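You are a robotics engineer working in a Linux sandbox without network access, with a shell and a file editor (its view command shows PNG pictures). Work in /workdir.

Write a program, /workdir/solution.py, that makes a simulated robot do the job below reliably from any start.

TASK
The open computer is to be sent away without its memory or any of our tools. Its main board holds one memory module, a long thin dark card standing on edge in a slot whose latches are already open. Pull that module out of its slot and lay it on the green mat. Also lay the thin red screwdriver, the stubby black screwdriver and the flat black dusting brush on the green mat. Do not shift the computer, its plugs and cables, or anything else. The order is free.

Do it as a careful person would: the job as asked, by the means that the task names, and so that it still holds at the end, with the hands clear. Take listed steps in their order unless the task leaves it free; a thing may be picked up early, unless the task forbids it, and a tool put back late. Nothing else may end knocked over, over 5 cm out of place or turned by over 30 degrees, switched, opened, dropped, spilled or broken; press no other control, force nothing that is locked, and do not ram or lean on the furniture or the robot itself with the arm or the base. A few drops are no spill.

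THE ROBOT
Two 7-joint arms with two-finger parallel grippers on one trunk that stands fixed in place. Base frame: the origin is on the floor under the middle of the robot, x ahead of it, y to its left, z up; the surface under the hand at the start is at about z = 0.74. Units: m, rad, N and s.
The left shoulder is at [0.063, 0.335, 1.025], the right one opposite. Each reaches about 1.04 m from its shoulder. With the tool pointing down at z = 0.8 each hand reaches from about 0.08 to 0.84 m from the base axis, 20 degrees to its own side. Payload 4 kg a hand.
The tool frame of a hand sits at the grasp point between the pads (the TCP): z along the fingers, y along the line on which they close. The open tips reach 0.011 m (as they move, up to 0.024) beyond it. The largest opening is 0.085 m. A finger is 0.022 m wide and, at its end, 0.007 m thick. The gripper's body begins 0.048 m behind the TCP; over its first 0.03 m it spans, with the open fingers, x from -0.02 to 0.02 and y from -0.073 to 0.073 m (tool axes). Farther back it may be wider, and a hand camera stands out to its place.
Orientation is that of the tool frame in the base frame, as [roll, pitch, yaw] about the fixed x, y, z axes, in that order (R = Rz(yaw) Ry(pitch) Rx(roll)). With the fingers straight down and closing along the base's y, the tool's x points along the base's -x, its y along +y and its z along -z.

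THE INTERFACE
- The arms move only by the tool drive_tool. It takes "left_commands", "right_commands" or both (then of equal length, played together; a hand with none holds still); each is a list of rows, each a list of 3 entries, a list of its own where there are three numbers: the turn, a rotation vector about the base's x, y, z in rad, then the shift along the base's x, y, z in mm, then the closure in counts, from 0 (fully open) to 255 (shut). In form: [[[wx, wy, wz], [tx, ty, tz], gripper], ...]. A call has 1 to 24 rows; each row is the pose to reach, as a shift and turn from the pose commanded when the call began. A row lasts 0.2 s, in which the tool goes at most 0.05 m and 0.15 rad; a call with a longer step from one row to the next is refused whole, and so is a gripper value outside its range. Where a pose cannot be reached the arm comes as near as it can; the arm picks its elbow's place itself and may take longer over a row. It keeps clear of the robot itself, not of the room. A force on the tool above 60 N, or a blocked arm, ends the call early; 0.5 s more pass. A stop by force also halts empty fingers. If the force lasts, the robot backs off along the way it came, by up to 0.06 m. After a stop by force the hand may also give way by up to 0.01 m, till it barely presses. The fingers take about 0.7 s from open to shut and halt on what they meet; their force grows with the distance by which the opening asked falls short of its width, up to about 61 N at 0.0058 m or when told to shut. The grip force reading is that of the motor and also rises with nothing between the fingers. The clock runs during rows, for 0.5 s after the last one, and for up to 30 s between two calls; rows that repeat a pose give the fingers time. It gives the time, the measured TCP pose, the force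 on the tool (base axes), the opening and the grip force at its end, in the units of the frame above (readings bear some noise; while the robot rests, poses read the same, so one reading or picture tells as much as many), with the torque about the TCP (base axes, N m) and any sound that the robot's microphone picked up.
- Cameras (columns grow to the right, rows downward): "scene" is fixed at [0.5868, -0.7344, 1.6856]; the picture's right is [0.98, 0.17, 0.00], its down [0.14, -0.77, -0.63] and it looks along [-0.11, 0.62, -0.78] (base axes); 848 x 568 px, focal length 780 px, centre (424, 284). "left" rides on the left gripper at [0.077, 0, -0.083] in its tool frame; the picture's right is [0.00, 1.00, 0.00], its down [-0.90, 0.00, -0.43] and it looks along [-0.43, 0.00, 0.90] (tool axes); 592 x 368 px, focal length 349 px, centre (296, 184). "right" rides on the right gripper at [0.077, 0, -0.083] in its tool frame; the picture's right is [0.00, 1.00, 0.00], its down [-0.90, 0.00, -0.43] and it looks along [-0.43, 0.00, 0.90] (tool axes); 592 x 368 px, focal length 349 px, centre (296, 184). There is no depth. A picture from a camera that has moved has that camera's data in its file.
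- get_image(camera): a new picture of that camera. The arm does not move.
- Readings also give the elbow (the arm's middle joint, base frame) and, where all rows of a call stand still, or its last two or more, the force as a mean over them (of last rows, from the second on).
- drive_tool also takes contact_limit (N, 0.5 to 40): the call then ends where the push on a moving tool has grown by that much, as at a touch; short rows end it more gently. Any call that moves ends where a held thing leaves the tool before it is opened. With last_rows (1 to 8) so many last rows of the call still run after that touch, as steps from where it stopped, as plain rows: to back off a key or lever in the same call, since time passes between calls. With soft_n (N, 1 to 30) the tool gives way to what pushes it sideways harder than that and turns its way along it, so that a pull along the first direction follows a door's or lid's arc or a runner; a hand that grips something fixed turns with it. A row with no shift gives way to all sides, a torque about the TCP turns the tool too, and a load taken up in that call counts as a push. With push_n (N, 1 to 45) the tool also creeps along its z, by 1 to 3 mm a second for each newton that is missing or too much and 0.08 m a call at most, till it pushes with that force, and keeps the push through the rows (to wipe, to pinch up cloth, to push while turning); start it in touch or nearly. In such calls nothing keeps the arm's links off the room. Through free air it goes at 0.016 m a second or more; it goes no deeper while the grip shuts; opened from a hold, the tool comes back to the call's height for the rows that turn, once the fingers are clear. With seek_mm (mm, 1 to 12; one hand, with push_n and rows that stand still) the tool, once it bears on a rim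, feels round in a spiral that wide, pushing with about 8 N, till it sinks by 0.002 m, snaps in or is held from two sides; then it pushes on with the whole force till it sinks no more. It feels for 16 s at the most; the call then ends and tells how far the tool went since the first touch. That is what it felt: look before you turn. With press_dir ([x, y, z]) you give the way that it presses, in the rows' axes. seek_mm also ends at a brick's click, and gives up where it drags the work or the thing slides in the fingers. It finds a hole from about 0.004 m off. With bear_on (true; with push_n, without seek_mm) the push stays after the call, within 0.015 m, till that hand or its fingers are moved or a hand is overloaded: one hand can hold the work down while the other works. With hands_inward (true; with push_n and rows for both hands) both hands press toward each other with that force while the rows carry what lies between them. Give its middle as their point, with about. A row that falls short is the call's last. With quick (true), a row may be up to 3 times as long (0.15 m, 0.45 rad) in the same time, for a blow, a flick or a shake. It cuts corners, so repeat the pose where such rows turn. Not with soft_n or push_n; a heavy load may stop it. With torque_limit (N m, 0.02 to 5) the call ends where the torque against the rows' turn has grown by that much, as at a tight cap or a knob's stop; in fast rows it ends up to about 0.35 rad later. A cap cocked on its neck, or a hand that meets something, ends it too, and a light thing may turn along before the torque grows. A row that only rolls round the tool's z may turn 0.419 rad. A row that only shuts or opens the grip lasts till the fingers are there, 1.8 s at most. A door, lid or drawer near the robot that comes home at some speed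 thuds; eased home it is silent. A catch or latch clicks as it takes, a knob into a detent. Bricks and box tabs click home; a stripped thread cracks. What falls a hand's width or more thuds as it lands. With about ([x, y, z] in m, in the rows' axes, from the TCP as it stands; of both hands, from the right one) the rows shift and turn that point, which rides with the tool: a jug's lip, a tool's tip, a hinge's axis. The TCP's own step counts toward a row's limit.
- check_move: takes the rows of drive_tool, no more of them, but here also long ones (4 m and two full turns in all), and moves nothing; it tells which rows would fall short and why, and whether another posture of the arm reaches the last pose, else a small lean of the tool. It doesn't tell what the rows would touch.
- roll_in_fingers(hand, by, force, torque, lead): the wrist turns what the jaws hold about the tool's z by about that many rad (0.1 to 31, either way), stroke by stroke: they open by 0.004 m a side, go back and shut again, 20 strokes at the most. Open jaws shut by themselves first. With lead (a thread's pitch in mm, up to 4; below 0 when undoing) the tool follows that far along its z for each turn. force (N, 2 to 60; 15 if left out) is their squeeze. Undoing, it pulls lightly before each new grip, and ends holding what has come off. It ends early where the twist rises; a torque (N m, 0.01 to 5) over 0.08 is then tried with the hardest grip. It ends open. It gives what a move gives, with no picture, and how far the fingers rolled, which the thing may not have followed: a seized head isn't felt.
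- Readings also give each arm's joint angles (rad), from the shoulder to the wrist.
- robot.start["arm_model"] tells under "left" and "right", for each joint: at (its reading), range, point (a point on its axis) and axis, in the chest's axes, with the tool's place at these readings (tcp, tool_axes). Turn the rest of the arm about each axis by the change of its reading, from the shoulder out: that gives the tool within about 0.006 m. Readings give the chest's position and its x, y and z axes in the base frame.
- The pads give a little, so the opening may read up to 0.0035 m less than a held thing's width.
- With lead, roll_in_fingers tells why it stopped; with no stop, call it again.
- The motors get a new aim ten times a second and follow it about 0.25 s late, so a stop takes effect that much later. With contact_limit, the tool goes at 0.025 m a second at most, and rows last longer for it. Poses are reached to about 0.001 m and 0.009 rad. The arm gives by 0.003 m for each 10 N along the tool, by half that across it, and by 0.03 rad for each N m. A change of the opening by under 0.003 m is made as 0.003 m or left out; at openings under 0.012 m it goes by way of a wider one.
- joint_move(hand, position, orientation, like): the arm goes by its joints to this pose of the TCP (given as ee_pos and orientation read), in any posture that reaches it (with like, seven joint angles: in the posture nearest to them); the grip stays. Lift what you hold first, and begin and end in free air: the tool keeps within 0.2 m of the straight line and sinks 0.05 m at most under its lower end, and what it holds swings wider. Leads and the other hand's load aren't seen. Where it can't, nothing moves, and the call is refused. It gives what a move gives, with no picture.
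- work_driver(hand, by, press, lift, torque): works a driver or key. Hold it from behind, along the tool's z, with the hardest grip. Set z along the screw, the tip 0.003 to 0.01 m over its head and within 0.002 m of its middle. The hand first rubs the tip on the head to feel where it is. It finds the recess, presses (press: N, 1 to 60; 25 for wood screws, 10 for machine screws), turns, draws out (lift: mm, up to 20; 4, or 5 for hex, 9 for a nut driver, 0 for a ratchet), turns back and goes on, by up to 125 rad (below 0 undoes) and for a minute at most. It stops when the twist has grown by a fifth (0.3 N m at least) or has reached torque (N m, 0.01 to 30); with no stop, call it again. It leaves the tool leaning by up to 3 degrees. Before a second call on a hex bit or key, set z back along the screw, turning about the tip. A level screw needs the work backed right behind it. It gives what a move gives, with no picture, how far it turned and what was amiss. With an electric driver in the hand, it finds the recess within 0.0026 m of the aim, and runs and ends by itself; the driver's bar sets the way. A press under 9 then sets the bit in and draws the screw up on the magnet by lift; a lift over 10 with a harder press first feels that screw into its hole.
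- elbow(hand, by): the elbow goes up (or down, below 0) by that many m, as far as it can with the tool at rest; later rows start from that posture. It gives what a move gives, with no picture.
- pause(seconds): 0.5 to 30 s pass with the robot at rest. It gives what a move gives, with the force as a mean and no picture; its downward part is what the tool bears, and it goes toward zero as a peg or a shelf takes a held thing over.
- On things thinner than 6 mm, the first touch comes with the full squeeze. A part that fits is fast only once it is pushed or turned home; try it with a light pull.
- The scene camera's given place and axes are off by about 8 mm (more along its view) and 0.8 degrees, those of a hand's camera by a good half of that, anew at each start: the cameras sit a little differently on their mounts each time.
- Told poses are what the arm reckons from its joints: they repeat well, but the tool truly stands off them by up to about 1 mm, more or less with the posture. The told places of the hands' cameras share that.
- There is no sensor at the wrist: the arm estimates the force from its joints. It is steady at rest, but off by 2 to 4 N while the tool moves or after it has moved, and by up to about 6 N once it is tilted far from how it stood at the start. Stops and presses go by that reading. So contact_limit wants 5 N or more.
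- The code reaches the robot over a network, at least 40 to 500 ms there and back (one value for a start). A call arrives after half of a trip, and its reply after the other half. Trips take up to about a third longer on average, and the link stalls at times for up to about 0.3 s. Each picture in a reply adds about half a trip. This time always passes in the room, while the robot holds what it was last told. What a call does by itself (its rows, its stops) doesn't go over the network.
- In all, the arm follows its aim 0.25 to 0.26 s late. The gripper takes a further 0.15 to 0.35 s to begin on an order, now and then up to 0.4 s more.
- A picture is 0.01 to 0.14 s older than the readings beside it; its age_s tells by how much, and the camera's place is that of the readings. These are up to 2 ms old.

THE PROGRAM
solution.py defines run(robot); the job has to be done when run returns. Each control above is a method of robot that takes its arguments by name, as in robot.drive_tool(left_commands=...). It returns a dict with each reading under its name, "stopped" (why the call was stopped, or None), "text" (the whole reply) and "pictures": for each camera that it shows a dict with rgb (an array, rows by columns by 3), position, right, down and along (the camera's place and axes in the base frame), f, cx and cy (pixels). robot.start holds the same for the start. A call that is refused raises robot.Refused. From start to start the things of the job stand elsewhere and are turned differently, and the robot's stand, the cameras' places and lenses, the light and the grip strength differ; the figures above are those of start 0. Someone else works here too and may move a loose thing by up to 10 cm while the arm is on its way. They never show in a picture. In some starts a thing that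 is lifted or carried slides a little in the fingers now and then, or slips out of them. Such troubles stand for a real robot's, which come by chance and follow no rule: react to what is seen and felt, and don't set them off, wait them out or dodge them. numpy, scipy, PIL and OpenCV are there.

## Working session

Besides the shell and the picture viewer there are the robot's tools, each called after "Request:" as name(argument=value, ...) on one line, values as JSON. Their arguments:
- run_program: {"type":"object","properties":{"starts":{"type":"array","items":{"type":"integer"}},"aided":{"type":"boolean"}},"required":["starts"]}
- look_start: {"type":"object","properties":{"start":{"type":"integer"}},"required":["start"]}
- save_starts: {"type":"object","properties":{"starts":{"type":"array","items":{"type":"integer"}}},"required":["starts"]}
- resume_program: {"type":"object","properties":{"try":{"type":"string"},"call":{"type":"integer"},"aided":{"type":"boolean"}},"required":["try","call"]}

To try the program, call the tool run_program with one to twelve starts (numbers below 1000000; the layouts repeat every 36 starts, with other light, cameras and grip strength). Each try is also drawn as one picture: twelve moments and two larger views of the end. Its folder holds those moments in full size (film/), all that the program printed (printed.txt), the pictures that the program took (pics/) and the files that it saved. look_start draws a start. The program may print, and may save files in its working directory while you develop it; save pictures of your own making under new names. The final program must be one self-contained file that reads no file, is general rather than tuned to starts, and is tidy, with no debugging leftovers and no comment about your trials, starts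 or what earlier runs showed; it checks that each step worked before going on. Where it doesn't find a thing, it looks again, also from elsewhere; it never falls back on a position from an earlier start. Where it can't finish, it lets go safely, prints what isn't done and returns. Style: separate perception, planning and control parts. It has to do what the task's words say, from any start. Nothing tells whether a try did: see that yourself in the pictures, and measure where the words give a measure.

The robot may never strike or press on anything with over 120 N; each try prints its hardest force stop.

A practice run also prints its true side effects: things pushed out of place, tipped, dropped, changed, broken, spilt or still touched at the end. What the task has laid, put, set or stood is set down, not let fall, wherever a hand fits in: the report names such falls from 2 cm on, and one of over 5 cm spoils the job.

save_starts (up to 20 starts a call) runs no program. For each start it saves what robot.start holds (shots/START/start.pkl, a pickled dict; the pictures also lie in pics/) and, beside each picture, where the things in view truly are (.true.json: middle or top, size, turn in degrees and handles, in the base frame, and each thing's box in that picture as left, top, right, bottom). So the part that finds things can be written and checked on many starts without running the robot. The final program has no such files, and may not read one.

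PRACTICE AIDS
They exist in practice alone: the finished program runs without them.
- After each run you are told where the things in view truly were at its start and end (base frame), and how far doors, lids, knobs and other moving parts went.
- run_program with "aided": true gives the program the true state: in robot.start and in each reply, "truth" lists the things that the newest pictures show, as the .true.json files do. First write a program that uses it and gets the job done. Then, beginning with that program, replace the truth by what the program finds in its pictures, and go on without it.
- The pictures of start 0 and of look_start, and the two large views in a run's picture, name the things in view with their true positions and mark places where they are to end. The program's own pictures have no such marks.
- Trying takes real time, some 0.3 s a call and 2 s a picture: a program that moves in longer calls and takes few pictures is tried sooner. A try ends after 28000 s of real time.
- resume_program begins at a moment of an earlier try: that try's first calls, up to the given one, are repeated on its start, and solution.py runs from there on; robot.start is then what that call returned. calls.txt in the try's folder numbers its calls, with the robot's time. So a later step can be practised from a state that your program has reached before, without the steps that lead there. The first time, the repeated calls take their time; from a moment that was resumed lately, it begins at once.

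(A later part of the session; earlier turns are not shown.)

Request:
run_program(starts=[72,74,76,77,78,79,81,82,83,84], aided=true)

```text
start 72: the program did not end by itself; ended at 83 s after 47 calls; force stops 0; side effects: none; picture: runs/010_start72/film.png
truly, at the start (base frame, m): four gigabyte memory module middle [0.511, -0.264, 0.773], turned 0.0 degrees; green antistatic mat top [0.71, 0.17, 0.742], turned 0.0 degrees; small red screwdriver middle [0.445, -0.258, 0.807], turned 0.0 degrees; dusting brush middle [0.686, -0.318, 0.909], turned 68.0 degrees; stubby screwdriver middle [0.385, -0.129, 0.911], turned -105.0 degrees; wrist strap clip middle [0.332, -0.385, 0.86], turned -180.0 degrees; power supply rocker switch middle [0.347, -0.124, 0.806], turned to -11.0 degrees (shut -11.0, open 11.0); power supply fan middle [0.425, -0.152, 0.822], turned to -0.0 degrees (shut 0.0, open 360.0); lower rear twist pin of the cooler middle [0.408, -0.312, 0.785], turned to 0.0 degrees (shut 0.0, open 90.0); cooler fan middle [0.445, -0.275, 0.794], turned to -0.0 degrees (shut 0.0, open 360.0); upper rear twist pin of the cooler middle [0.408, -0.238, 0.785], turned to 0.0 degrees (shut 0.0, open 90.0); processor power lead middle [0.456, -0.187, 0.784]; fan lead middle [0.486, -0.258, 0.793]; processor cooler middle [0.445, -0.275, 0.78], turned 0.0 degrees; lower front twist pin of the cooler middle [0.482, -0.312, 0.785], turned to 0.0 degrees (shut 0.0, open 90.0); yellow disk power wires middle [0.557, -0.358, 0.821]
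truly, at the end (base frame, m): four gigabyte memory module middle [0.511, -0.264, 0.773], turned 0.0 degrees; green antistatic mat top [0.71, 0.17, 0.742], turned 0.0 degrees; small red screwdriver middle [0.445, -0.258, 0.807], turned 0.0 degrees; dusting brush middle [0.686, -0.318, 0.909], turned 68.0 degrees; stubby screwdriver middle [0.385, -0.129, 0.911], turned -105.0 degrees; power supply fan middle [0.425, -0.152, 0.822], turned to -0.0 degrees (shut 0.0, open 360.0); processor power lead middle [0.456, -0.187, 0.784]; yellow and orange power wires middle [0.545, -0.242, 0.81]; yellow and black power wires middle [0.545, -0.245, 0.808]; yellow and red power wires middle [0.544, -0.249, 0.808]; black and brown power wires middle [0.544, -0.252, 0.806]; grey and black power wires middle [0.544, -0.256, 0.807]; fan lead middle [0.486, -0.258, 0.793]; upper front twist pin of the cooler middle [0.482, -0.238, 0.785], turned to -0.0 degrees (shut 0.0, open 90.0); red power wires middle [0.544, -0.263, 0.806]; upper rear twist pin of the cooler middle [0.408, -0.238, 0.785], turned to 0.0 degrees (shut 0.0, open 90.0)
truly, parts that move: power supply rocker switch turns from -11 (shut) to 11 (open) degrees: -11 at the start, -11 to -11 on the way, -11 at the end; power supply fan turns from 0 (shut) to 360 (open) degrees: -0 at the start, -0 to -0 on the way, -0 at the end; lower rear twist pin of the cooler turns from 0 (shut) to 90 (open) degrees: 0 at the start, 0 to 0 on the way, 0 at the end; cooler fan turns from 0 (shut) to 360 (open) degrees: -0 at the start, -0 to -0 on the way, -0 at the end; upper rear twist pin of the cooler turns from 0 (shut) to 90 (open) degrees: 0 at the start, 0 to 0 on the way, 0 at the end; lower front twist pin of the cooler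 turns from 0 (shut) to 90 (open) degrees: 0 at the start, 0 to 0 on the way, 0 at the end; upper latch of the outer memory slot turns from 0 (shut) to 28 (open) degrees: 28 at the start, 28 to 28 on the way, 28 at the end; upper front twist pin of the cooler turns from 0 (shut) to 90 (open) degrees: -0 at the start, -0 to -0 on the way, -0 at the end

start 74: the program ran to its end; ended at 880 s after 298 calls; force stops 0; side effects: memory was dropped, not set down; stubby screwdriver doesn't lie flat; four gigabyte memory module was let fall 16 cm into its place; picture: runs/010_start74/film.png
truly, at the start (base frame, m): four gigabyte memory module middle [0.461, -0.214, 0.773], turned 0.0 degrees; green antistatic mat top [0.66, 0.22, 0.742], turned 0.0 degrees; small red screwdriver middle [0.395, -0.208, 0.807], turned 0.0 degrees; dusting brush middle [0.624, -0.134, 0.907], turned 115.0 degrees; stubby screwdriver middle [0.371, -0.087, 0.911], turned 5.0 degrees; cooler fan middle [0.395, -0.225, 0.794], turned to -0.0 degrees (shut 0.0, open 360.0); yellow disk power wires middle [0.507, -0.308, 0.821]; power supply fan middle [0.375, -0.102, 0.822], turned to -0.0 degrees (shut 0.0, open 360.0); yellow and orange power wires middle [0.495, -0.192, 0.81]; yellow and red power wires middle [0.494, -0.199, 0.808]; grey and black power wires middle [0.494, -0.206, 0.807]; fan lead middle [0.436, -0.208, 0.793]; red power wires middle [0.494, -0.213, 0.806]; yellow and black power wires middle [0.495, -0.195, 0.808]; red and black power wires middle [0.495, -0.22, 0.804]; black and brown power wires middle [0.494, -0.202, 0.806]
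truly, at the end (base frame, m): four gigabyte memory module middle [0.451, -0.215, 0.766], turned 180.0 degrees; green antistatic mat top [0.66, 0.22, 0.742], turned 0.0 degrees; small red screwdriver middle [0.599, 0.234, 0.747], turned 45.0 degrees; dusting brush middle [0.648, 0.293, 0.746], turned 165.0 degrees; stubby screwdriver middle [0.766, 0.251, 0.756], turned 69.0 degrees; wrist strap clip middle [0.282, -0.335, 0.86], turned -179.0 degrees; coiled wrist strap cord middle [0.334, -0.431, 0.756]; buckle and stud of the wrist strap middle [0.428, -0.446, 0.751], turned 0.0 degrees; antistatic wrist band middle [0.465, -0.446, 0.751], its own corners [[0.435, -0.449, 0.741], [0.435, -0.443, 0.741], [0.435, -0.443, 0.761], [0.435, -0.449, 0.761]], 20% lying open; wrapped sata cable middle [0.504, -0.324, 0.816]; yellow disk power wires middle [0.507, -0.308, 0.821]; old coin cell middle [0.4, -0.336, 0.759], turned 0.0 degrees; red disk power wires middle [0.51, -0.308, 0.816]; lower rear twist pin of the cooler middle [0.358, -0.262, 0.785], turned to 0.0 degrees (shut 0.0, open 90.0)
truly, parts that move: cooler fan turns from 0 (shut) to 360 (open) degrees: -0 at the start, -0.6 to 0.3 on the way, -0.3 at the end; power supply fan turns from 0 (shut) to 360 (open) degrees: -0 at the start, -0 to -0 on the way, -0 at the end; lower rear twist pin of the cooler turns from 0 (shut) to 90 (open) degrees: 0 at the start, 0 to 0 on the way, 0 at the end; monitor power button slides from 0 (shut) to 2 (open) mm: -0 at the start, -0 to -0 on the way, -0 at the end; lower front twist pin of the cooler turns from 0 (shut) to 90 (open) degrees: 0 at the start, 0 to 0 on the way, 0 at the end; catch of the main power plug turns from 0 (shut) to 16 (open) degrees: -0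 at the start, -0 to -0 on the way, -0 at the end; upper latch of the outer memory slot turns from 0 (shut) to 28 (open) degrees: 28 at the start, 28 to 28 on the way, 28 at the end; upper front twist pin of the cooler turns from 0 (shut) to 90 (open) degrees: -0 at the start, -0 to -0 on the way, -0 at the end
dusting brush: it is no longer seen where it was
dusting brush: TEST DROP
stubby black screwdriver: TEST DROP
stubby black screwdriver: stopped in row 4 (left hand): the held thing left the tool; the commanded pose is now the measured one
thin red screwdriver: TEST DROP
memory module: TEST DROP
memory module: the hand met something on its way down
memory module: no way to bring it to the mat has been found
The dusting brush lies on the mat.
The stubby black screwdriver lies on the mat.
The thin red screwdriver lies on the mat.
NOT DONE: the memory module has not been seen on the mat.

start 76: the program ran to its end; ended at 856 s after 310 calls; force stops 0; side effects: stubby screwdriver was dropped, not set down; red screwdriver was dropped, not set down; memory was dropped, not set down; stubby screwdriver doesn't lie flat; four gigabyte memory module was let fall 21 cm into its place; small red screwdriver was let fall 23 cm into its place; picture: runs/010_start76/film.png
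truly, at the start (base frame, m): four gigabyte memory module middle [0.461, -0.214, 0.773], turned 0.0 degrees; green antistatic mat top [0.66, 0.22, 0.742], turned 0.0 degrees; small red screwdriver middle [0.395, -0.208, 0.807], turned 0.0 degrees; dusting brush middle [0.624, -0.219, 0.907], turned -65.0 degrees; stubby screwdriver middle [0.391, -0.058, 0.911], turned 171.0 degrees; yellow disk power wires middle [0.507, -0.308, 0.821]; cooler fan middle [0.395, -0.225, 0.794], turned to -0.0 degrees (shut 0.0, open 360.0); power supply fan middle [0.375, -0.102, 0.822], turned to -0.0 degrees (shut 0.0, open 360.0); yellow and orange power wires middle [0.495, -0.192, 0.81]; yellow and red power wires middle [0.494, -0.199, 0.808]; grey and black power wires middle [0.494, -0.206, 0.807]; fan lead middle [0.436, -0.208, 0.793]; red power wires middle [0.494, -0.213, 0.806]; yellow and black power wires middle [0.495, -0.195, 0.808]; red and black power wires middle [0.495, -0.22, 0.804]; red disk power wires middle [0.51, -0.308, 0.816]
truly, at the end (base frame, m): four gigabyte memory module middle [0.527, -0.104, 0.757], turned -71.0 degrees; green antistatic mat top [0.66, 0.22, 0.742], turned 0.0 degrees; small red screwdriver middle [0.577, 0.202, 0.747], turned 40.0 degrees; dusting brush middle [0.664, 0.148, 0.746], turned 15.0 degrees; stubby screwdriver middle [0.591, -0.143, 0.761], turned -46.0 degrees; wrist strap clip middle [0.282, -0.335, 0.86], turned -180.0 degrees; coiled wrist strap cord middle [0.334, -0.431, 0.756]; buckle and stud of the wrist strap middle [0.428, -0.446, 0.751], turned 0.0 degrees; data plug at the disk middle [0.521, -0.359, 0.826], turned -176.0 degrees; antistatic wrist band middle [0.465, -0.446, 0.751], its own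 corners [[0.435, -0.449, 0.741], [0.435, -0.443, 0.741], [0.435, -0.443, 0.761], [0.435, -0.449, 0.761]], 20% lying open; wrapped sata cable middle [0.504, -0.324, 0.816]; yellow disk power wires middle [0.507, -0.308, 0.821]; old coin cell middle [0.4, -0.336, 0.759], turned 0.0 degrees; red disk power wires middle [0.51, -0.308, 0.816]; lower rear twist pin of the cooler middle [0.358, -0.262, 0.785], turned to 0.0 degrees (shut 0.0, open 90.0)
truly, parts that move: cooler fan turns from 0 (shut) to 360 (open) degrees: -0 at the start, -0 to 7.5 on the way, 7.4 at the end; power supply fan turns from 0 (shut) to 360 (open) degrees: -0 at the start, -0 to -0 on the way, -0 at the end; lower rear twist pin of the cooler turns from 0 (shut) to 90 (open) degrees: 0 at the start, 0 to 0 on the way, 0 at the end; monitor power button slides from 0 (shut) to 2 (open) mm: -0 at the start, -0 to -0 on the way, -0 at the end; computer power button slides from 0 (shut) to 2 (open) mm: -0 at the start, -0 to -0 on the way, -0 at the end; upper latch of the inner memory slot turns from 0 (shut) to 28 (open) degrees: 28 at the start, 28 to 28 on the way, 28 at the end; lower front twist pin of the cooler turns from 0 (shut) to 90 (open) degrees: 0 at the start, 0 to 0 on the way, 0 at the end; catch of the main power plug turns from 0 (shut) to 16 (open) degrees: -0 at the start, -0 to -0 on the way, -0 at the end
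dusting brush: TEST DROP
stubby black screwdriver: it is no longer seen where it was
stubby black screwdriver: TEST DROP
stubby black screwdriver: it is nowhere to be seen
thin red screwdriver: TEST DROP
memory module: TEST DROP
memory module: no way to bring it to the mat has been found
The dusting brush lies on the mat.
NOT DONE: the stubby black screwdriver has not been seen on the mat.
The thin red screwdriver lies on the mat.
NOT DONE: the memory module has not been seen on the mat.

start 77: the program ran to its end; ended at 1384 s after 462 calls; force stops 0; side effects: red screwdriver was dropped, not set down; memory was dropped, not set down; stubby screwdriver was dropped, not set down; red screwdriver doesn't lie flat; stubby screwdriver doesn't lie flat; four gigabyte memory module was let fall 21 cm into its place; picture: runs/010_start77/film.png
truly, at the start (base frame, m): four gigabyte memory module middle [0.511, -0.213, 0.773], turned 0.0 degrees; green antistatic mat top [0.71, 0.22, 0.742], turned 0.0 degrees; small red screwdriver middle [0.445, -0.208, 0.807], turned 0.0 degrees; dusting brush middle [0.668, -0.307, 0.907], turned 76.0 degrees; stubby screwdriver middle [0.413, -0.07, 0.912], turned -39.0 degrees; data plug at the disk middle [0.571, -0.359, 0.826], turned -176.0 degrees; yellow disk power wires middle [0.557, -0.308, 0.821]; wrapped sata cable middle [0.554, -0.324, 0.816]; red disk power wires middle [0.56, -0.308, 0.816]; disk power plug middle [0.57, -0.358, 0.803], turned 179.0 degrees; lower front twist pin of the cooler middle [0.482, -0.262, 0.785], turned to 0.0 degrees (shut 0.0, open 90.0); lower rear twist pin of the cooler middle [0.408, -0.262, 0.785], turned to 0.0 degrees (shut 0.0, open 90.0);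 cooler fan middle [0.445, -0.225, 0.794], turned to -0.0 degrees (shut 0.0, open 360.0); red and black power wires middle [0.545, -0.226, 0.803]; orange power wires middle [0.545, -0.229, 0.801]; red and black power wires middle [0.545, -0.22, 0.804]
truly, at the end (base frame, m): four gigabyte memory module middle [0.634, 0.102, 0.744], turned 173.0 degrees; green antistatic mat top [0.71, 0.22, 0.742], turned 0.0 degrees; small red screwdriver middle [0.49, -0.167, 0.776], turned 179.0 degrees; dusting brush middle [0.689, 0.273, 0.746], turned 147.0 degrees; stubby screwdriver middle [0.689, 0.184, 0.756], turned -160.0 degrees; wrist strap clip middle [0.332, -0.335, 0.86], turned -179.0 degrees; coiled wrist strap cord middle [0.384, -0.431, 0.756]; buckle and stud of the wrist strap middle [0.478, -0.446, 0.751], turned 0.0 degrees; antistatic wrist band middle [0.515, -0.446, 0.751], its own corners [[0.485, -0.449, 0.741], [0.485, -0.443, 0.741], [0.485, -0.443, 0.761], [0.485, -0.449, 0.761]], 20% lying open; old coin cell middle [0.45, -0.336, 0.759], turned 0.0 degrees; wrapped sata cable middle [0.554, -0.324, 0.816]; disk power plug middle [0.57, -0.358, 0.803], turned 179.0 degrees; yellow disk power wires middle [0.557, -0.308, 0.821]; lower rear twist pin of the cooler middle [0.408, -0.262, 0.785], turned to 0.0 degrees (shut 0.0, open 90.0)
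truly, parts that move: lower front twist pin of the cooler turns from 0 (shut) to 90 (open) degrees: 0 at the start, 0 to 0 on the way, 0 at the end; lower rear twist pin of the cooler turns from 0 (shut) to 90 (open) degrees: 0 at the start, 0 to 0 on the way, 0 at the end; cooler fan turns from 0 (shut) to 360 (open) degrees: -0 at the start, -0.2 to 2.5 on the way, 2.5 at the end; monitor power button slides from 0 (shut) to 2 (open) mm: -0 at the start, -0 to -0 on the way, -0 at the end; power supply fan turns from 0 (shut) to 360 (open) degrees: -0 at the start, -0 to -0 on the way, 0 at the end; power supply rocker switch turns from -11 (shut) to 11 (open) degrees: -11 at the start, -11 to -11 on the way, -11 at the end; upper latch of the inner memory slot turns from 0 (shut) to 28 (open) degrees: 28 at the start, 28 to 28 on the way, 28 at the end; upper latch of the outer memory slot turns from 0 (shut) to 28 (open) degrees: 28 at the start, 28 to 28 on the way, 28 at the end
dusting brush: it is no longer seen where it was
dusting brush: TEST DROP
stubby black screwdriver: TEST DROP
thin red screwdriver: TEST DROP
thin red screwdriver: no way to bring it to the mat has been found
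memory module: TEST DROP
memory module: the fingers shut to 0 mm
memory module: the fingers shut to 0 mm
memory module: the fingers shut to 0 mm
memory module: the fingers shut to 0 mm
memory module: the fingers shut to 0 mm
memory module: the fingers shut to 0 mm
The dusting brush lies on the mat.
The stubby black screwdriver lies on the mat.
NOT DONE: the thin red screwdriver has not been seen on the mat.
The memory module lies on the mat.

start 78: the program ran to its end; ended at 755 s after 307 calls; force stops 0; side effects: red screwdriver was dropped, not set down; stubby screwdriver was dropped, not set down; small red screwdriver was let fall 22 cm into its place; stubby screwdriver was let fall 24 cm into its place; picture: runs/010_start78/film.png
truly, at the start (base frame, m): four gigabyte memory module middle [0.511, -0.214, 0.773], turned 0.0 degrees; green antistatic mat top [0.71, 0.22, 0.742], turned 0.0 degrees; small red screwdriver middle [0.445, -0.208, 0.807], turned 0.0 degrees; dusting brush middle [0.678, -0.336, 0.907], turned -113.0 degrees; stubby screwdriver middle [0.43, -0.07, 0.911], turned 0.0 degrees; wrist strap clip middle [0.332, -0.335, 0.86], turned -180.0 degrees; power supply fan middle [0.425, -0.102, 0.822], turned to -0.0 degrees (shut 0.0, open 360.0); power supply rocker switch middle [0.347, -0.074, 0.806], turned to -11.0 degrees (shut -11.0, open 11.0); cooler fan middle [0.445, -0.225, 0.794], turned to -0.0 degrees (shut 0.0, open 360.0); lower rear twist pin of the cooler middle [0.408, -0.262, 0.785], turned to 0.0 degrees (shut 0.0, open 90.0); upper rear twist pin of the cooler middle [0.408, -0.188, 0.785], turned to 0.0 degrees (shut 0.0, open 90.0); fan lead middle [0.486, -0.208, 0.793]; yellow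 disk power wires middle [0.557, -0.308, 0.821]; lower front twist pin of the cooler middle [0.482, -0.262, 0.785], turned to 0.0 degrees (shut 0.0, open 90.0); yellow and orange power wires middle [0.545, -0.192, 0.81]; yellow and red power wires middle [0.544, -0.199, 0.808]
truly, at the end (base frame, m): four gigabyte memory module middle [0.522, -0.213, 0.771], turned 0.0 degrees; green antistatic mat top [0.71, 0.22, 0.742], turned 0.0 degrees; small red screwdriver middle [0.71, 0.288, 0.747], turned 71.0 degrees; dusting brush middle [0.713, 0.148, 0.746], turned -165.0 degrees; wrist strap clip middle [0.332, -0.335, 0.86], turned -179.0 degrees; coiled wrist strap cord middle [0.384, -0.431, 0.756]; buckle and stud of the wrist strap middle [0.478, -0.446, 0.751], turned 0.0 degrees; antistatic wrist band middle [0.515, -0.446, 0.751], its own corners [[0.485, -0.449, 0.741], [0.485, -0.443, 0.741], [0.485, -0.443, 0.761], [0.485, -0.449, 0.761]], 20% lying open; old coin cell middle [0.45, -0.336, 0.759], turned 0.0 degrees; wrapped sata cable middle [0.554, -0.324, 0.816]; yellow disk power wires middle [0.557, -0.308, 0.821]; lower rear twist pin of the cooler middle [0.408, -0.262, 0.785], turned to 0.0 degrees (shut 0.0, open 90.0)
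truly, parts that move: power supply fan turns from 0 (shut) to 360 (open) degrees: -0 at the start, -0 to -0 on the way, -0 at the end; power supply rocker switch turns from -11 (shut) to 11 (open) degrees: -11 at the start, -11 to -11 on the way, -11 at the end; cooler fan turns from 0 (shut) to 360 (open) degrees: -0 at the start, -0.3 to 0.9 on the way, -0.3 at the end; lower rear twist pin of the cooler turns from 0 (shut) to 90 (open) degrees: 0 at the start, 0 to 0 on the way, 0 at the end; upper rear twist pin of the cooler turns from 0 (shut) to 90 (open) degrees: 0 at the start, 0 to 0 on the way, 0 at the end; lower front twist pin of the cooler turns from 0 (shut) to 90 (open) degrees: 0 at the start, 0 to 0 on the way, 0 at the end; monitor power button slides from 0 (shut) to 2 (open) mm: -0 at the start, -0 to -0 on the way, -0 at the end; upper latch of the inner memory slot turns from 0 (shut) to 28 (open) degrees: 28 at the start, 28 to 28 on the way, 28 at the end
dusting brush: TEST DROP
stubby black screwdriver: TEST DROP
stubby black screwdriver: no way to bring it to the mat has been found
thin red screwdriver: TEST DROP
memory module: stopped in row 4 (right hand): the held thing left the tool; the commanded pose is now the measured one
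memory module: no way to bring it to the mat has been found
The dusting brush lies on the mat.
NOT DONE: the stubby black screwdriver has not been seen on the mat.
The thin red screwdriver lies on the mat.
NOT DONE: the memory module has not been seen on the mat.

start 79: the program ran to its end; ended at 681 s after 263 calls; force stops 0; side effects: spreader was pushed out of place; red screwdriver was dropped, not set down; small red screwdriver was let fall 6 cm into its place; picture: runs/010_start79/film.png
truly, at the start (base frame, m): four gigabyte memory module middle [0.461, -0.214, 0.773], turned 0.0 degrees; green antistatic mat top [0.66, 0.22, 0.742], turned 0.0 degrees; small red screwdriver middle [0.395, -0.208, 0.807], turned 0.0 degrees; dusting brush middle [0.637, -0.153, 0.907], turned -116.0 degrees; stubby screwdriver middle [0.382, -0.086, 0.911], turned 39.0 degrees; wrist strap clip middle [0.282, -0.335, 0.86], turned -180.0 degrees; power supply fan middle [0.375, -0.102, 0.822], turned to -0.0 degrees (shut 0.0, open 360.0); yellow and orange power wires middle [0.495, -0.192, 0.81]; yellow and red power wires middle [0.494, -0.199, 0.808]; yellow disk power wires middle [0.507, -0.308, 0.821]; grey and black power wires middle [0.494, -0.206, 0.807]; yellow and black power wires middle [0.495, -0.195, 0.808]; cooler fan middle [0.395, -0.225, 0.794], turned to -0.0 degrees (shut 0.0, open 360.0); red power wires middle [0.494, -0.213, 0.806]; black and brown power wires middle [0.494, -0.202, 0.806]; purple and black power wires middle [0.494, -0.209, 0.805]
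truly, at the end (base frame, m): four gigabyte memory module middle [0.719, 0.186, 0.746], turned -45.0 degrees; green antistatic mat top [0.66, 0.22, 0.742], turned 0.0 degrees; small red screwdriver middle [0.346, -0.211, 0.768], turned 4.0 degrees; dusting brush middle [0.625, 0.196, 0.746], turned -105.0 degrees; stubby screwdriver middle [0.696, 0.277, 0.758], turned 91.0 degrees; wrist strap clip middle [0.282, -0.335, 0.86], turned -179.0 degrees; coiled wrist strap cord middle [0.334, -0.431, 0.756]; buckle and stud of the wrist strap middle [0.428, -0.446, 0.751], turned 0.0 degrees; antistatic wrist band middle [0.465, -0.446, 0.751], its own corners [[0.435, -0.449, 0.741], [0.435, -0.443, 0.741], [0.435, -0.443, 0.761], [0.435, -0.449, 0.761]], 20% lying open; wrapped sata cable middle [0.504, -0.324, 0.816]; yellow disk power wires middle [0.507, -0.308, 0.821]; old coin cell middle [0.4, -0.336, 0.759], turned 0.0 degrees; red disk power wires middle [0.51, -0.308, 0.816]; lower rear twist pin of the cooler middle [0.358, -0.262, 0.785], turned to 0.0 degrees (shut 0.0, open 90.0)
truly, parts that move: power supply fan turns from 0 (shut) to 360 (open) degrees: -0 at the start, -0 to -0 on the way, -0 at the end; cooler fan turns from 0 (shut) to 360 (open) degrees: -0 at the start, -15.5 to -0 on the way, -15.5 at the end; lower rear twist pin of the cooler turns from 0 (shut) to 90 (open) degrees: 0 at the start, 0 to 0 on the way, 0 at the end; monitor power button slides from 0 (shut) to 2 (open) mm: -0 at the start, -0 to -0 on the way, -0 at the end; upper latch of the inner memory slot turns from 0 (shut) to 28 (open) degrees: 28 at the start, 28 to 28 on the way, 28 at the end; lower front twist pin of the cooler turns from 0 (shut) to 90 (open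) degrees: 0 at the start, 0 to 0 on the way, 0 at the end; catch of the main power plug turns from 0 (shut) to 16 (open) degrees: -0 at the start, -0 to -0 on the way, -0 at the end; upper latch of the outer memory slot turns from 0 (shut) to 28 (open) degrees: 28 at the start, 28 to 28 on the way, 28 at the end
dusting brush: TEST DROP
stubby black screwdriver: TEST DROP
thin red screwdriver: TEST DROP
thin red screwdriver: no way to bring it to the mat has been found
memory module: TEST DROP
The dusting brush lies on the mat.
The stubby black screwdriver lies on the mat.
NOT DONE: the thin red screwdriver has not been seen on the mat.
The memory module lies on the mat.

start 81: the program ran to its end; ended at 1178 s after 407 calls; force stops 0; side effects: red screwdriver was dropped, not set down; stubby screwdriver was dropped, not set down; red screwdriver doesn't lie flat; stubby screwdriver doesn't lie flat; stubby screwdriver was let fall 24 cm into its place; picture: runs/010_start81/film.png
truly, at the start (base frame, m): four gigabyte memory module middle [0.411, -0.214, 0.773], turned 0.0 degrees; green antistatic mat top [0.61, 0.22, 0.742], turned 0.0 degrees; small red screwdriver middle [0.345, -0.208, 0.807], turned 0.0 degrees; dusting brush middle [0.571, -0.238, 0.907], turned -92.0 degrees; stubby screwdriver middle [0.33, -0.07, 0.911], turned 0.0 degrees; data plug at the disk middle [0.471, -0.359, 0.826], turned -176.0 degrees; yellow disk power wires middle [0.457, -0.308, 0.821]; wrapped sata cable middle [0.454, -0.324, 0.816]; red disk power wires middle [0.46, -0.308, 0.816]; disk power plug middle [0.47, -0.358, 0.803], turned 179.0 degrees; fitted hard disk middle [0.55, -0.349, 0.818], turned 179.0 degrees; red and black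 power wires middle [0.445, -0.226, 0.803]; red and black power wires middle [0.445, -0.22, 0.804]; orange power wires middle [0.445, -0.229, 0.801]; red power wires middle [0.444, -0.213, 0.806]; orange and blue power wires middle [0.445, -0.222, 0.802]
truly, at the end (base frame, m): four gigabyte memory module middle [0.694, 0.252, 0.744], turned -28.0 degrees; green antistatic mat top [0.61, 0.22, 0.742], turned 0.0 degrees; small red screwdriver middle [0.489, -0.279, 0.752], turned -107.0 degrees; dusting brush middle [0.566, 0.262, 0.746], turned -60.0 degrees; stubby screwdriver middle [0.275, -0.012, 0.753], turned -161.0 degrees; wrist strap clip middle [0.232, -0.335, 0.86], turned -179.0 degrees; coiled wrist strap cord middle [0.284, -0.431, 0.756]; buckle and stud of the wrist strap middle [0.378, -0.446, 0.751], turned 0.0 degrees; antistatic wrist band middle [0.415, -0.446, 0.751], its own corners [[0.385, -0.449, 0.741], [0.385, -0.443, 0.741], [0.385, -0.443, 0.761], [0.385, -0.449, 0.761]], 20% lying open; wrapped sata cable middle [0.454, -0.325, 0.816]; yellow disk power wires middle [0.457, -0.308, 0.821]; red disk power wires middle [0.46, -0.308, 0.816]; fitted hard disk middle [0.55, -0.349, 0.818], turned 179.0 degrees; lower rear twist pin of the cooler middle [0.308, -0.262, 0.785], turned to 0.0 degrees (shut 0.0, open 90.0); lower latch of the inner memory slot middle [0.401, -0.291, 0.768], turned to 28.0 degrees (shut 0.0, open 28.0); lower front twist pin of the cooler middle [0.382, -0.262, 0.785], turned to 0.0 degrees (shut 0.0, open 90.0)
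truly, parts that move: monitor power button slides from 0 (shut) to 2 (open) mm: -0 at the start, -0 to -0 on the way, -0 at the end; power supply fan turns from 0 (shut) to 360 (open) degrees: -0 at the start, -0 to -0 on the way, 0 at the end; power supply rocker switch turns from -11 (shut) to 11 (open) degrees: -11 at the start, -11 to -11 on the way, -11 at the end; lower front twist pin of the cooler turns from 0 (shut) to 90 (open) degrees: 0 at the start, 0 to 0 on the way, 0 at the end; cooler fan turns from 0 (shut) to 360 (open) degrees: -0 at the start, -46.4 to 0.6 on the way, -46.4 at the end; lower rear twist pin of the cooler turns from 0 (shut) to 90 (open) degrees: 0 at the start, 0 to 0 on the way, 0 at the end; upper front twist pin of the cooler turns from 0 (shut) to 90 (open) degrees: -0 at the start, -0 to -0 on the way, 0 at the end; upper rear twist pin of the cooler turns from 0 (shut) to 90 (open) degrees: 0 at the start, 0 to 0 on the way, 0 at the end
dusting brush: it is no longer seen where it was
dusting brush: TEST DROP
stubby black screwdriver: TEST DROP
stubby black screwdriver: it is nowhere to be seen
thin red screwdriver: TEST DROP
thin red screwdriver: stopped in row 5 (left hand): the held thing left the tool; the commanded pose is now the measured one
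thin red screwdriver: it is nowhere to be seen
memory module: TEST DROP
The dusting brush lies on the mat.
NOT DONE: the stubby black screwdriver has not been seen on the mat.
NOT DONE: the thin red screwdriver has not been seen on the mat.
The memory module lies on the mat.

start 82: the program did not end by itself; ended at 93 s after 47 calls; force stops 0; side effects: none; picture: runs/010_start82/film.png
truly, at the start (base frame, m): four gigabyte memory module middle [0.411, -0.214, 0.773], turned 0.0 degrees; green antistatic mat top [0.61, 0.22, 0.742], turned 0.0 degrees; small red screwdriver middle [0.345, -0.208, 0.807], turned 0.0 degrees; dusting brush middle [0.59, -0.204, 0.907], turned -95.0 degrees; stubby screwdriver middle [0.331, -0.058, 0.911], turned -165.0 degrees; wrist strap clip middle [0.232, -0.335, 0.86], turned -180.0 degrees; yellow disk power wires middle [0.457, -0.308, 0.821]; red disk power wires middle [0.46, -0.308, 0.816]; wrapped sata cable middle [0.454, -0.324, 0.816]; yellow and red power wires middle [0.444, -0.199, 0.808]; yellow and orange power wires middle [0.445, -0.192, 0.81]; grey and black power wires middle [0.444, -0.206, 0.807]; red power wires middle [0.444, -0.213, 0.806]; data plug at the disk middle [0.471, -0.359, 0.826], turned -176.0 degrees; red and black power wires middle [0.445, -0.22, 0.804]; red and black power wires middle [0.445, -0.226, 0.803]
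truly, at the end (base frame, m): four gigabyte memory module middle [0.411, -0.214, 0.773], turned 0.0 degrees; green antistatic mat top [0.61, 0.22, 0.742], turned 0.0 degrees; small red screwdriver middle [0.345, -0.208, 0.807], turned 0.0 degrees; dusting brush middle [0.59, -0.204, 0.907], turned -95.0 degrees; stubby screwdriver middle [0.331, -0.058, 0.911], turned -165.0 degrees; yellow and orange power wires middle [0.445, -0.192, 0.81]; yellow and black power wires middle [0.445, -0.195, 0.808]; yellow and red power wires middle [0.444, -0.199, 0.808]; grey and black power wires middle [0.444, -0.206, 0.807]; red power wires middle [0.444, -0.213, 0.806]; red and black power wires middle [0.445, -0.22, 0.804]; red and black power wires middle [0.445, -0.226, 0.803]; power supply fan middle [0.325, -0.102, 0.822], turned to -0.0 degrees (shut 0.0, open 360.0); computer middle [0.449, -0.213, 0.823], turned 0.0 degrees; fan lead middle [0.386, -0.208, 0.793]; yellow disk power wires middle [0.457, -0.308, 0.821]
truly, parts that move: lower rear twist pin of the cooler turns from 0 (shut) to 90 (open) degrees: 0 at the start, 0 to 0 on the way, 0 at the end; monitor power button slides from 0 (shut) to 2 (open) mm: -0 at the start, -0 to -0 on the way, -0 at the end; power supply fan turns from 0 (shut) to 360 (open) degrees: -0 at the start, -0 to -0 on the way, -0 at the end; lower front twist pin of the cooler turns from 0 (shut) to 90 (open) degrees: 0 at the start, 0 to 0 on the way, 0 at the end; cooler fan turns from 0 (shut) to 360 (open) degrees: -0 at the start, -0 to -0 on the way, -0 at the end; upper front twist pin of the cooler turns from 0 (shut) to 90 (open) degrees: -0 at the start, -0 to -0 on the way, -0 at the end; upper rear twist pin of the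 cooler turns from 0 (shut) to 90 (open) degrees: 0 at the start, 0 to 0 on the way, 0 at the end; upper latch of the inner memory slot turns from 0 (shut) to 28 (open) degrees: 28 at the start, 28 to 28 on the way, 28 at the end

start 83: the program ran to its end; ended at 746 s after 253 calls; force stops 0; side effects: stubby screwdriver was dropped, not set down; red screwdriver was dropped, not set down; memory was dropped, not set down; red screwdriver doesn't lie flat; stubby screwdriver doesn't lie flat; small red screwdriver was let fall 14 cm into its place; picture: runs/010_start83/film.png
truly, at the start (base frame, m): four gigabyte memory module middle [0.461, -0.214, 0.773], turned 0.0 degrees; green antistatic mat top [0.66, 0.22, 0.742], turned 0.0 degrees; small red screwdriver middle [0.395, -0.208, 0.807], turned 0.0 degrees; dusting brush middle [0.635, -0.161, 0.907], turned -114.0 degrees; stubby screwdriver middle [0.356, -0.054, 0.911], turned 166.0 degrees; wrist strap clip middle [0.282, -0.335, 0.86], turned -180.0 degrees; power supply fan middle [0.375, -0.102, 0.822], turned to -0.0 degrees (shut 0.0, open 360.0); yellow and orange power wires middle [0.495, -0.192, 0.81]; yellow and red power wires middle [0.494, -0.199, 0.808]; yellow disk power wires middle [0.507, -0.308, 0.821]; grey and black power wires middle [0.494, -0.206, 0.807]; yellow and black power wires middle [0.495, -0.195, 0.808]; cooler fan middle [0.395, -0.225, 0.794], turned to -0.0 degrees (shut 0.0, open 360.0); red power wires middle [0.494, -0.213, 0.806]; black and brown power wires middle [0.494, -0.202, 0.806]; red and black power wires middle [0.495, -0.22, 0.804]
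truly, at the end (base frame, m): four gigabyte memory module middle [0.583, 0.259, 0.744], turned 21.0 degrees; green antistatic mat top [0.66, 0.22, 0.742], turned 0.0 degrees; small red screwdriver middle [0.323, -0.217, 0.786], turned 163.0 degrees; dusting brush middle [0.664, 0.157, 0.746], turned -165.0 degrees; stubby screwdriver middle [0.717, 0.322, 0.751], turned 40.0 degrees; wrist strap clip middle [0.282, -0.335, 0.86], turned -179.0 degrees; coiled wrist strap cord middle [0.334, -0.431, 0.756]; buckle and stud of the wrist strap middle [0.428, -0.446, 0.751], turned 0.0 degrees; antistatic wrist band middle [0.465, -0.446, 0.751], its own corners [[0.435, -0.449, 0.741], [0.435, -0.443, 0.741], [0.435, -0.443, 0.761], [0.435, -0.449, 0.761]], 20% lying open; wrapped sata cable middle [0.504, -0.324, 0.816]; yellow disk power wires middle [0.507, -0.308, 0.821]; red disk power wires middle [0.51, -0.308, 0.816]; lower rear twist pin of the cooler middle [0.358, -0.262, 0.785], turned to 0.0 degrees (shut 0.0, open 90.0)
truly, parts that move: power supply fan turns from 0 (shut) to 360 (open) degrees: -0 at the start, -0 to -0 on the way, -0 at the end; cooler fan turns from 0 (shut) to 360 (open) degrees: -0 at the start, -0.7 to 6.1 on the way, 6.1 at the end; lower rear twist pin of the cooler turns from 0 (shut) to 90 (open) degrees: 0 at the start, 0 to 0 on the way, 0 at the end; monitor power button slides from 0 (shut) to 2 (open) mm: -0 at the start, -0 to -0 on the way, -0 at the end; power supply rocker switch turns from -11 (shut) to 11 (open) degrees: -11 at the start, -11 to -11 on the way, -11 at the end; lower front twist pin of the cooler turns from 0 (shut) to 90 (open) degrees: 0 at the start, 0 to 0 on the way, 0 at the end; upper rear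 twist pin of the cooler turns from 0 (shut) to 90 (open) degrees: 0 at the start, 0 to 0 on the way, 0 at the end; upper front twist pin of the cooler turns from 0 (shut) to 90 (open) degrees: -0 at the start, -0 to -0 on the way, -0 at the end
dusting brush: TEST DROP
stubby black screwdriver: TEST DROP
thin red screwdriver: TEST DROP
thin red screwdriver: no way to bring it to the mat has been found
memory module: TEST DROP
The dusting brush lies on the mat.
The stubby black screwdriver lies on the mat.
NOT DONE: the thin red screwdriver has not been seen on the mat.
The memory module lies on the mat.

start 84: the program did not end by itself; ended at 89 s after 47 calls; force stops 0; side effects: none; picture: runs/010_start84/film.png
truly, at the start (base frame, m): four gigabyte memory module middle [0.461, -0.164, 0.773], turned 0.0 degrees; green antistatic mat top [0.66, 0.27, 0.742], turned 0.0 degrees; small red screwdriver middle [0.395, -0.158, 0.807], turned 0.0 degrees; dusting brush middle [0.616, -0.056, 0.907], turned 95.0 degrees; stubby screwdriver middle [0.407, -0.017, 0.911], turned 5.0 degrees; power supply fan middle [0.375, -0.052, 0.822], turned to -0.0 degrees (shut 0.0, open 360.0); wrist strap clip middle [0.282, -0.285, 0.86], turned -180.0 degrees; power supply rocker switch middle [0.297, -0.024, 0.806], turned to -11.0 degrees (shut -11.0, open 11.0); processor power lead middle [0.406, -0.087, 0.784]; cooler fan middle [0.395, -0.175, 0.794], turned to -0.0 degrees (shut 0.0, open 360.0); lower rear twist pin of the cooler middle [0.358, -0.212, 0.785], turned to 0.0 degrees (shut 0.0, open 90.0); upper latch of the inner memory slot middle [0.451, -0.086, 0.768], turned to 28.0 degrees (shut 0.0, open 28.0); upper rear twist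 pin of the cooler middle [0.358, -0.138, 0.785], turned to 0.0 degrees (shut 0.0, open 90.0); processor power plug middle [0.362, -0.109, 0.767], turned 0.0 degrees; upper latch of the outer memory slot middle [0.461, -0.086, 0.768], turned to 28.0 degrees (shut 0.0, open 28.0); yellow and orange power wires middle [0.495, -0.142, 0.81]
truly, at the end (base frame, m): four gigabyte memory module middle [0.461, -0.164, 0.773], turned 0.0 degrees; green antistatic mat top [0.66, 0.27, 0.742], turned 0.0 degrees; small red screwdriver middle [0.395, -0.158, 0.807], turned 0.0 degrees; dusting brush middle [0.616, -0.056, 0.907], turned 95.0 degrees; stubby screwdriver middle [0.407, -0.017, 0.911], turned 5.0 degrees; yellow and orange power wires middle [0.495, -0.142, 0.81]; yellow and red power wires middle [0.494, -0.149, 0.808]; yellow and black power wires middle [0.495, -0.145, 0.808]; grey and black power wires middle [0.494, -0.156, 0.807]; red power wires middle [0.494, -0.163, 0.806]; red and black power wires middle [0.495, -0.17, 0.804]; red and black power wires middle [0.495, -0.176, 0.803]; yellow disk power wires middle [0.507, -0.258, 0.821]; fan lead middle [0.436, -0.158, 0.793]; red disk power wires middle [0.51, -0.258, 0.816]; cooler fan middle [0.395, -0.175, 0.794], turned to -0.0 degrees (shut 0.0, open 360.0)
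truly, parts that move: power supply fan turns from 0 (shut) to 360 (open) degrees: -0 at the start, -0 to -0 on the way, -0 at the end; power supply rocker switch turns from -11 (shut) to 11 (open) degrees: -11 at the start, -11 to -11 on the way, -11 at the end; cooler fan turns from 0 (shut) to 360 (open) degrees: -0 at the start, -0 to -0 on the way, -0 at the end; lower rear twist pin of the cooler turns from 0 (shut) to 90 (open) degrees: 0 at the start, 0 to 0 on the way, 0 at the end; upper latch of the inner memory slot turns from 0 (shut) to 28 (open) degrees: 28 at the start, 28 to 28 on the way, 28 at the end; upper rear twist pin of the cooler turns from 0 (shut) to 90 (open) degrees: 0 at the start, 0 to 0 on the way, 0 at the end; upper latch of the outer memory slot turns from 0 (shut) to 28 (open) degrees: 28 at the start, 28 to 28 on the way, 28 at the end; monitor power button slides from 0 (shut) to 2 (open) mm: -0 at the start, -0 to -0 on the way, -0 at the end
```

```bash
cd /workdir && ls && ls dev src runs | head -100 && wc -l src/*.py && cat dev/mk && ls runs/010_start72 && cat runs/010_start72/printed.txt | tail -20; tail -5 runs/010_start72/log.txt; tail -5 runs/010_start72/calls.txt
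```

```text
all.py
dev
pics
runs
shots
solution.py
src
src_v1
start0
dev:
a.png
aided.py
b.png
ba.py
base.py
c.png
cache.py
cov.py
d1.py
d2.py
d3.py
d4.py
data.py
drop.py
e1.py
e2.py
e3.py
e4.py
e5.py
e6.py
e7.py
e8.py
e9.py
ed.py
f1.py
f2.py
f3.py
f4.py
hand.py
kin.py
lg
ll
mk
mont.py
o0
o1
par
show.py
slip.py
spy.py
summ.py
t1.py
t2.py
t3.py
v1.py
v2.py
v3.py
v4.py
v5.py
v6.py
v7.py

runs:
002_start0
003_start0
003_start1
004_start1
005_start0
005_start10
005_start11
005_start12
005_start2
005_start3
005_start4
005_start5
005_start6
005_start7
005_start8
005_start9
006_start13
006_start14
007_start15
007_start16
007_start17
007_start18
007_start19
007_start2
007_start36
007_start37
007_start39
007_start40
007_start41
007_start8
008_start42
008_start43
008_start44
008_start45
008_start46
008_start47
008_start48
008_start49
008_start50
008_start51
008_start52
008_start55
009_start73
009_start75
010_start72
010_start74
  152 src/00_head.py
  162 src/10_camera.py
  127 src/20_maps.py
  260 src/30_find.py
  222 src/40_plan.py
  110 src/50_arm.py
  206 src/60_job.py
 1239 total
#!/bin/bash
cd /workdir
case $1 in
 final) cat src/*.py > solution.py;;
 spy) cat src/*.py dev/spy.py > solution.py;;
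 *) cat src/*.py dev/spy.py > solution.py; echo "DROP=($1,)" >> solution.py; cat dev/slip.py >> solution.py;;
esac
python -c "import solution"
calls.txt
film
film.png
log.txt
pics
printed.txt
solution.py
  80.0 drive r [0.348, -0.1269, 1.1124] F [0.1, 2.6, 1.3] op 0.0851 0.0 q [0.8, 0.2, -0.2, 1.5, 0.4, 1.7, -2.2]   
  pic 20 right
  82.5 drive r [0.4537, -0.1612, 1.0547] F [0.1, 1.1, -0.4] op 0.0851 0.1 q [0.4, 0.3, -0.2, 1.6, 0.2, 1.3, -1.3]   
  pic 21 right
mounts [[-3.0, -3.9, -5.4, 4.3, 0.3, -8.6], [-1.4, 3.1, -6.3, -4.4, -1.1, -1.6]] mat [0.725 0.182 0.742] 0.124
43 74.5 s get_image
44 80.0 s drive_tool
45 80.2 s get_image
46 82.5 s drive_tool
47 82.7 s get_image
```

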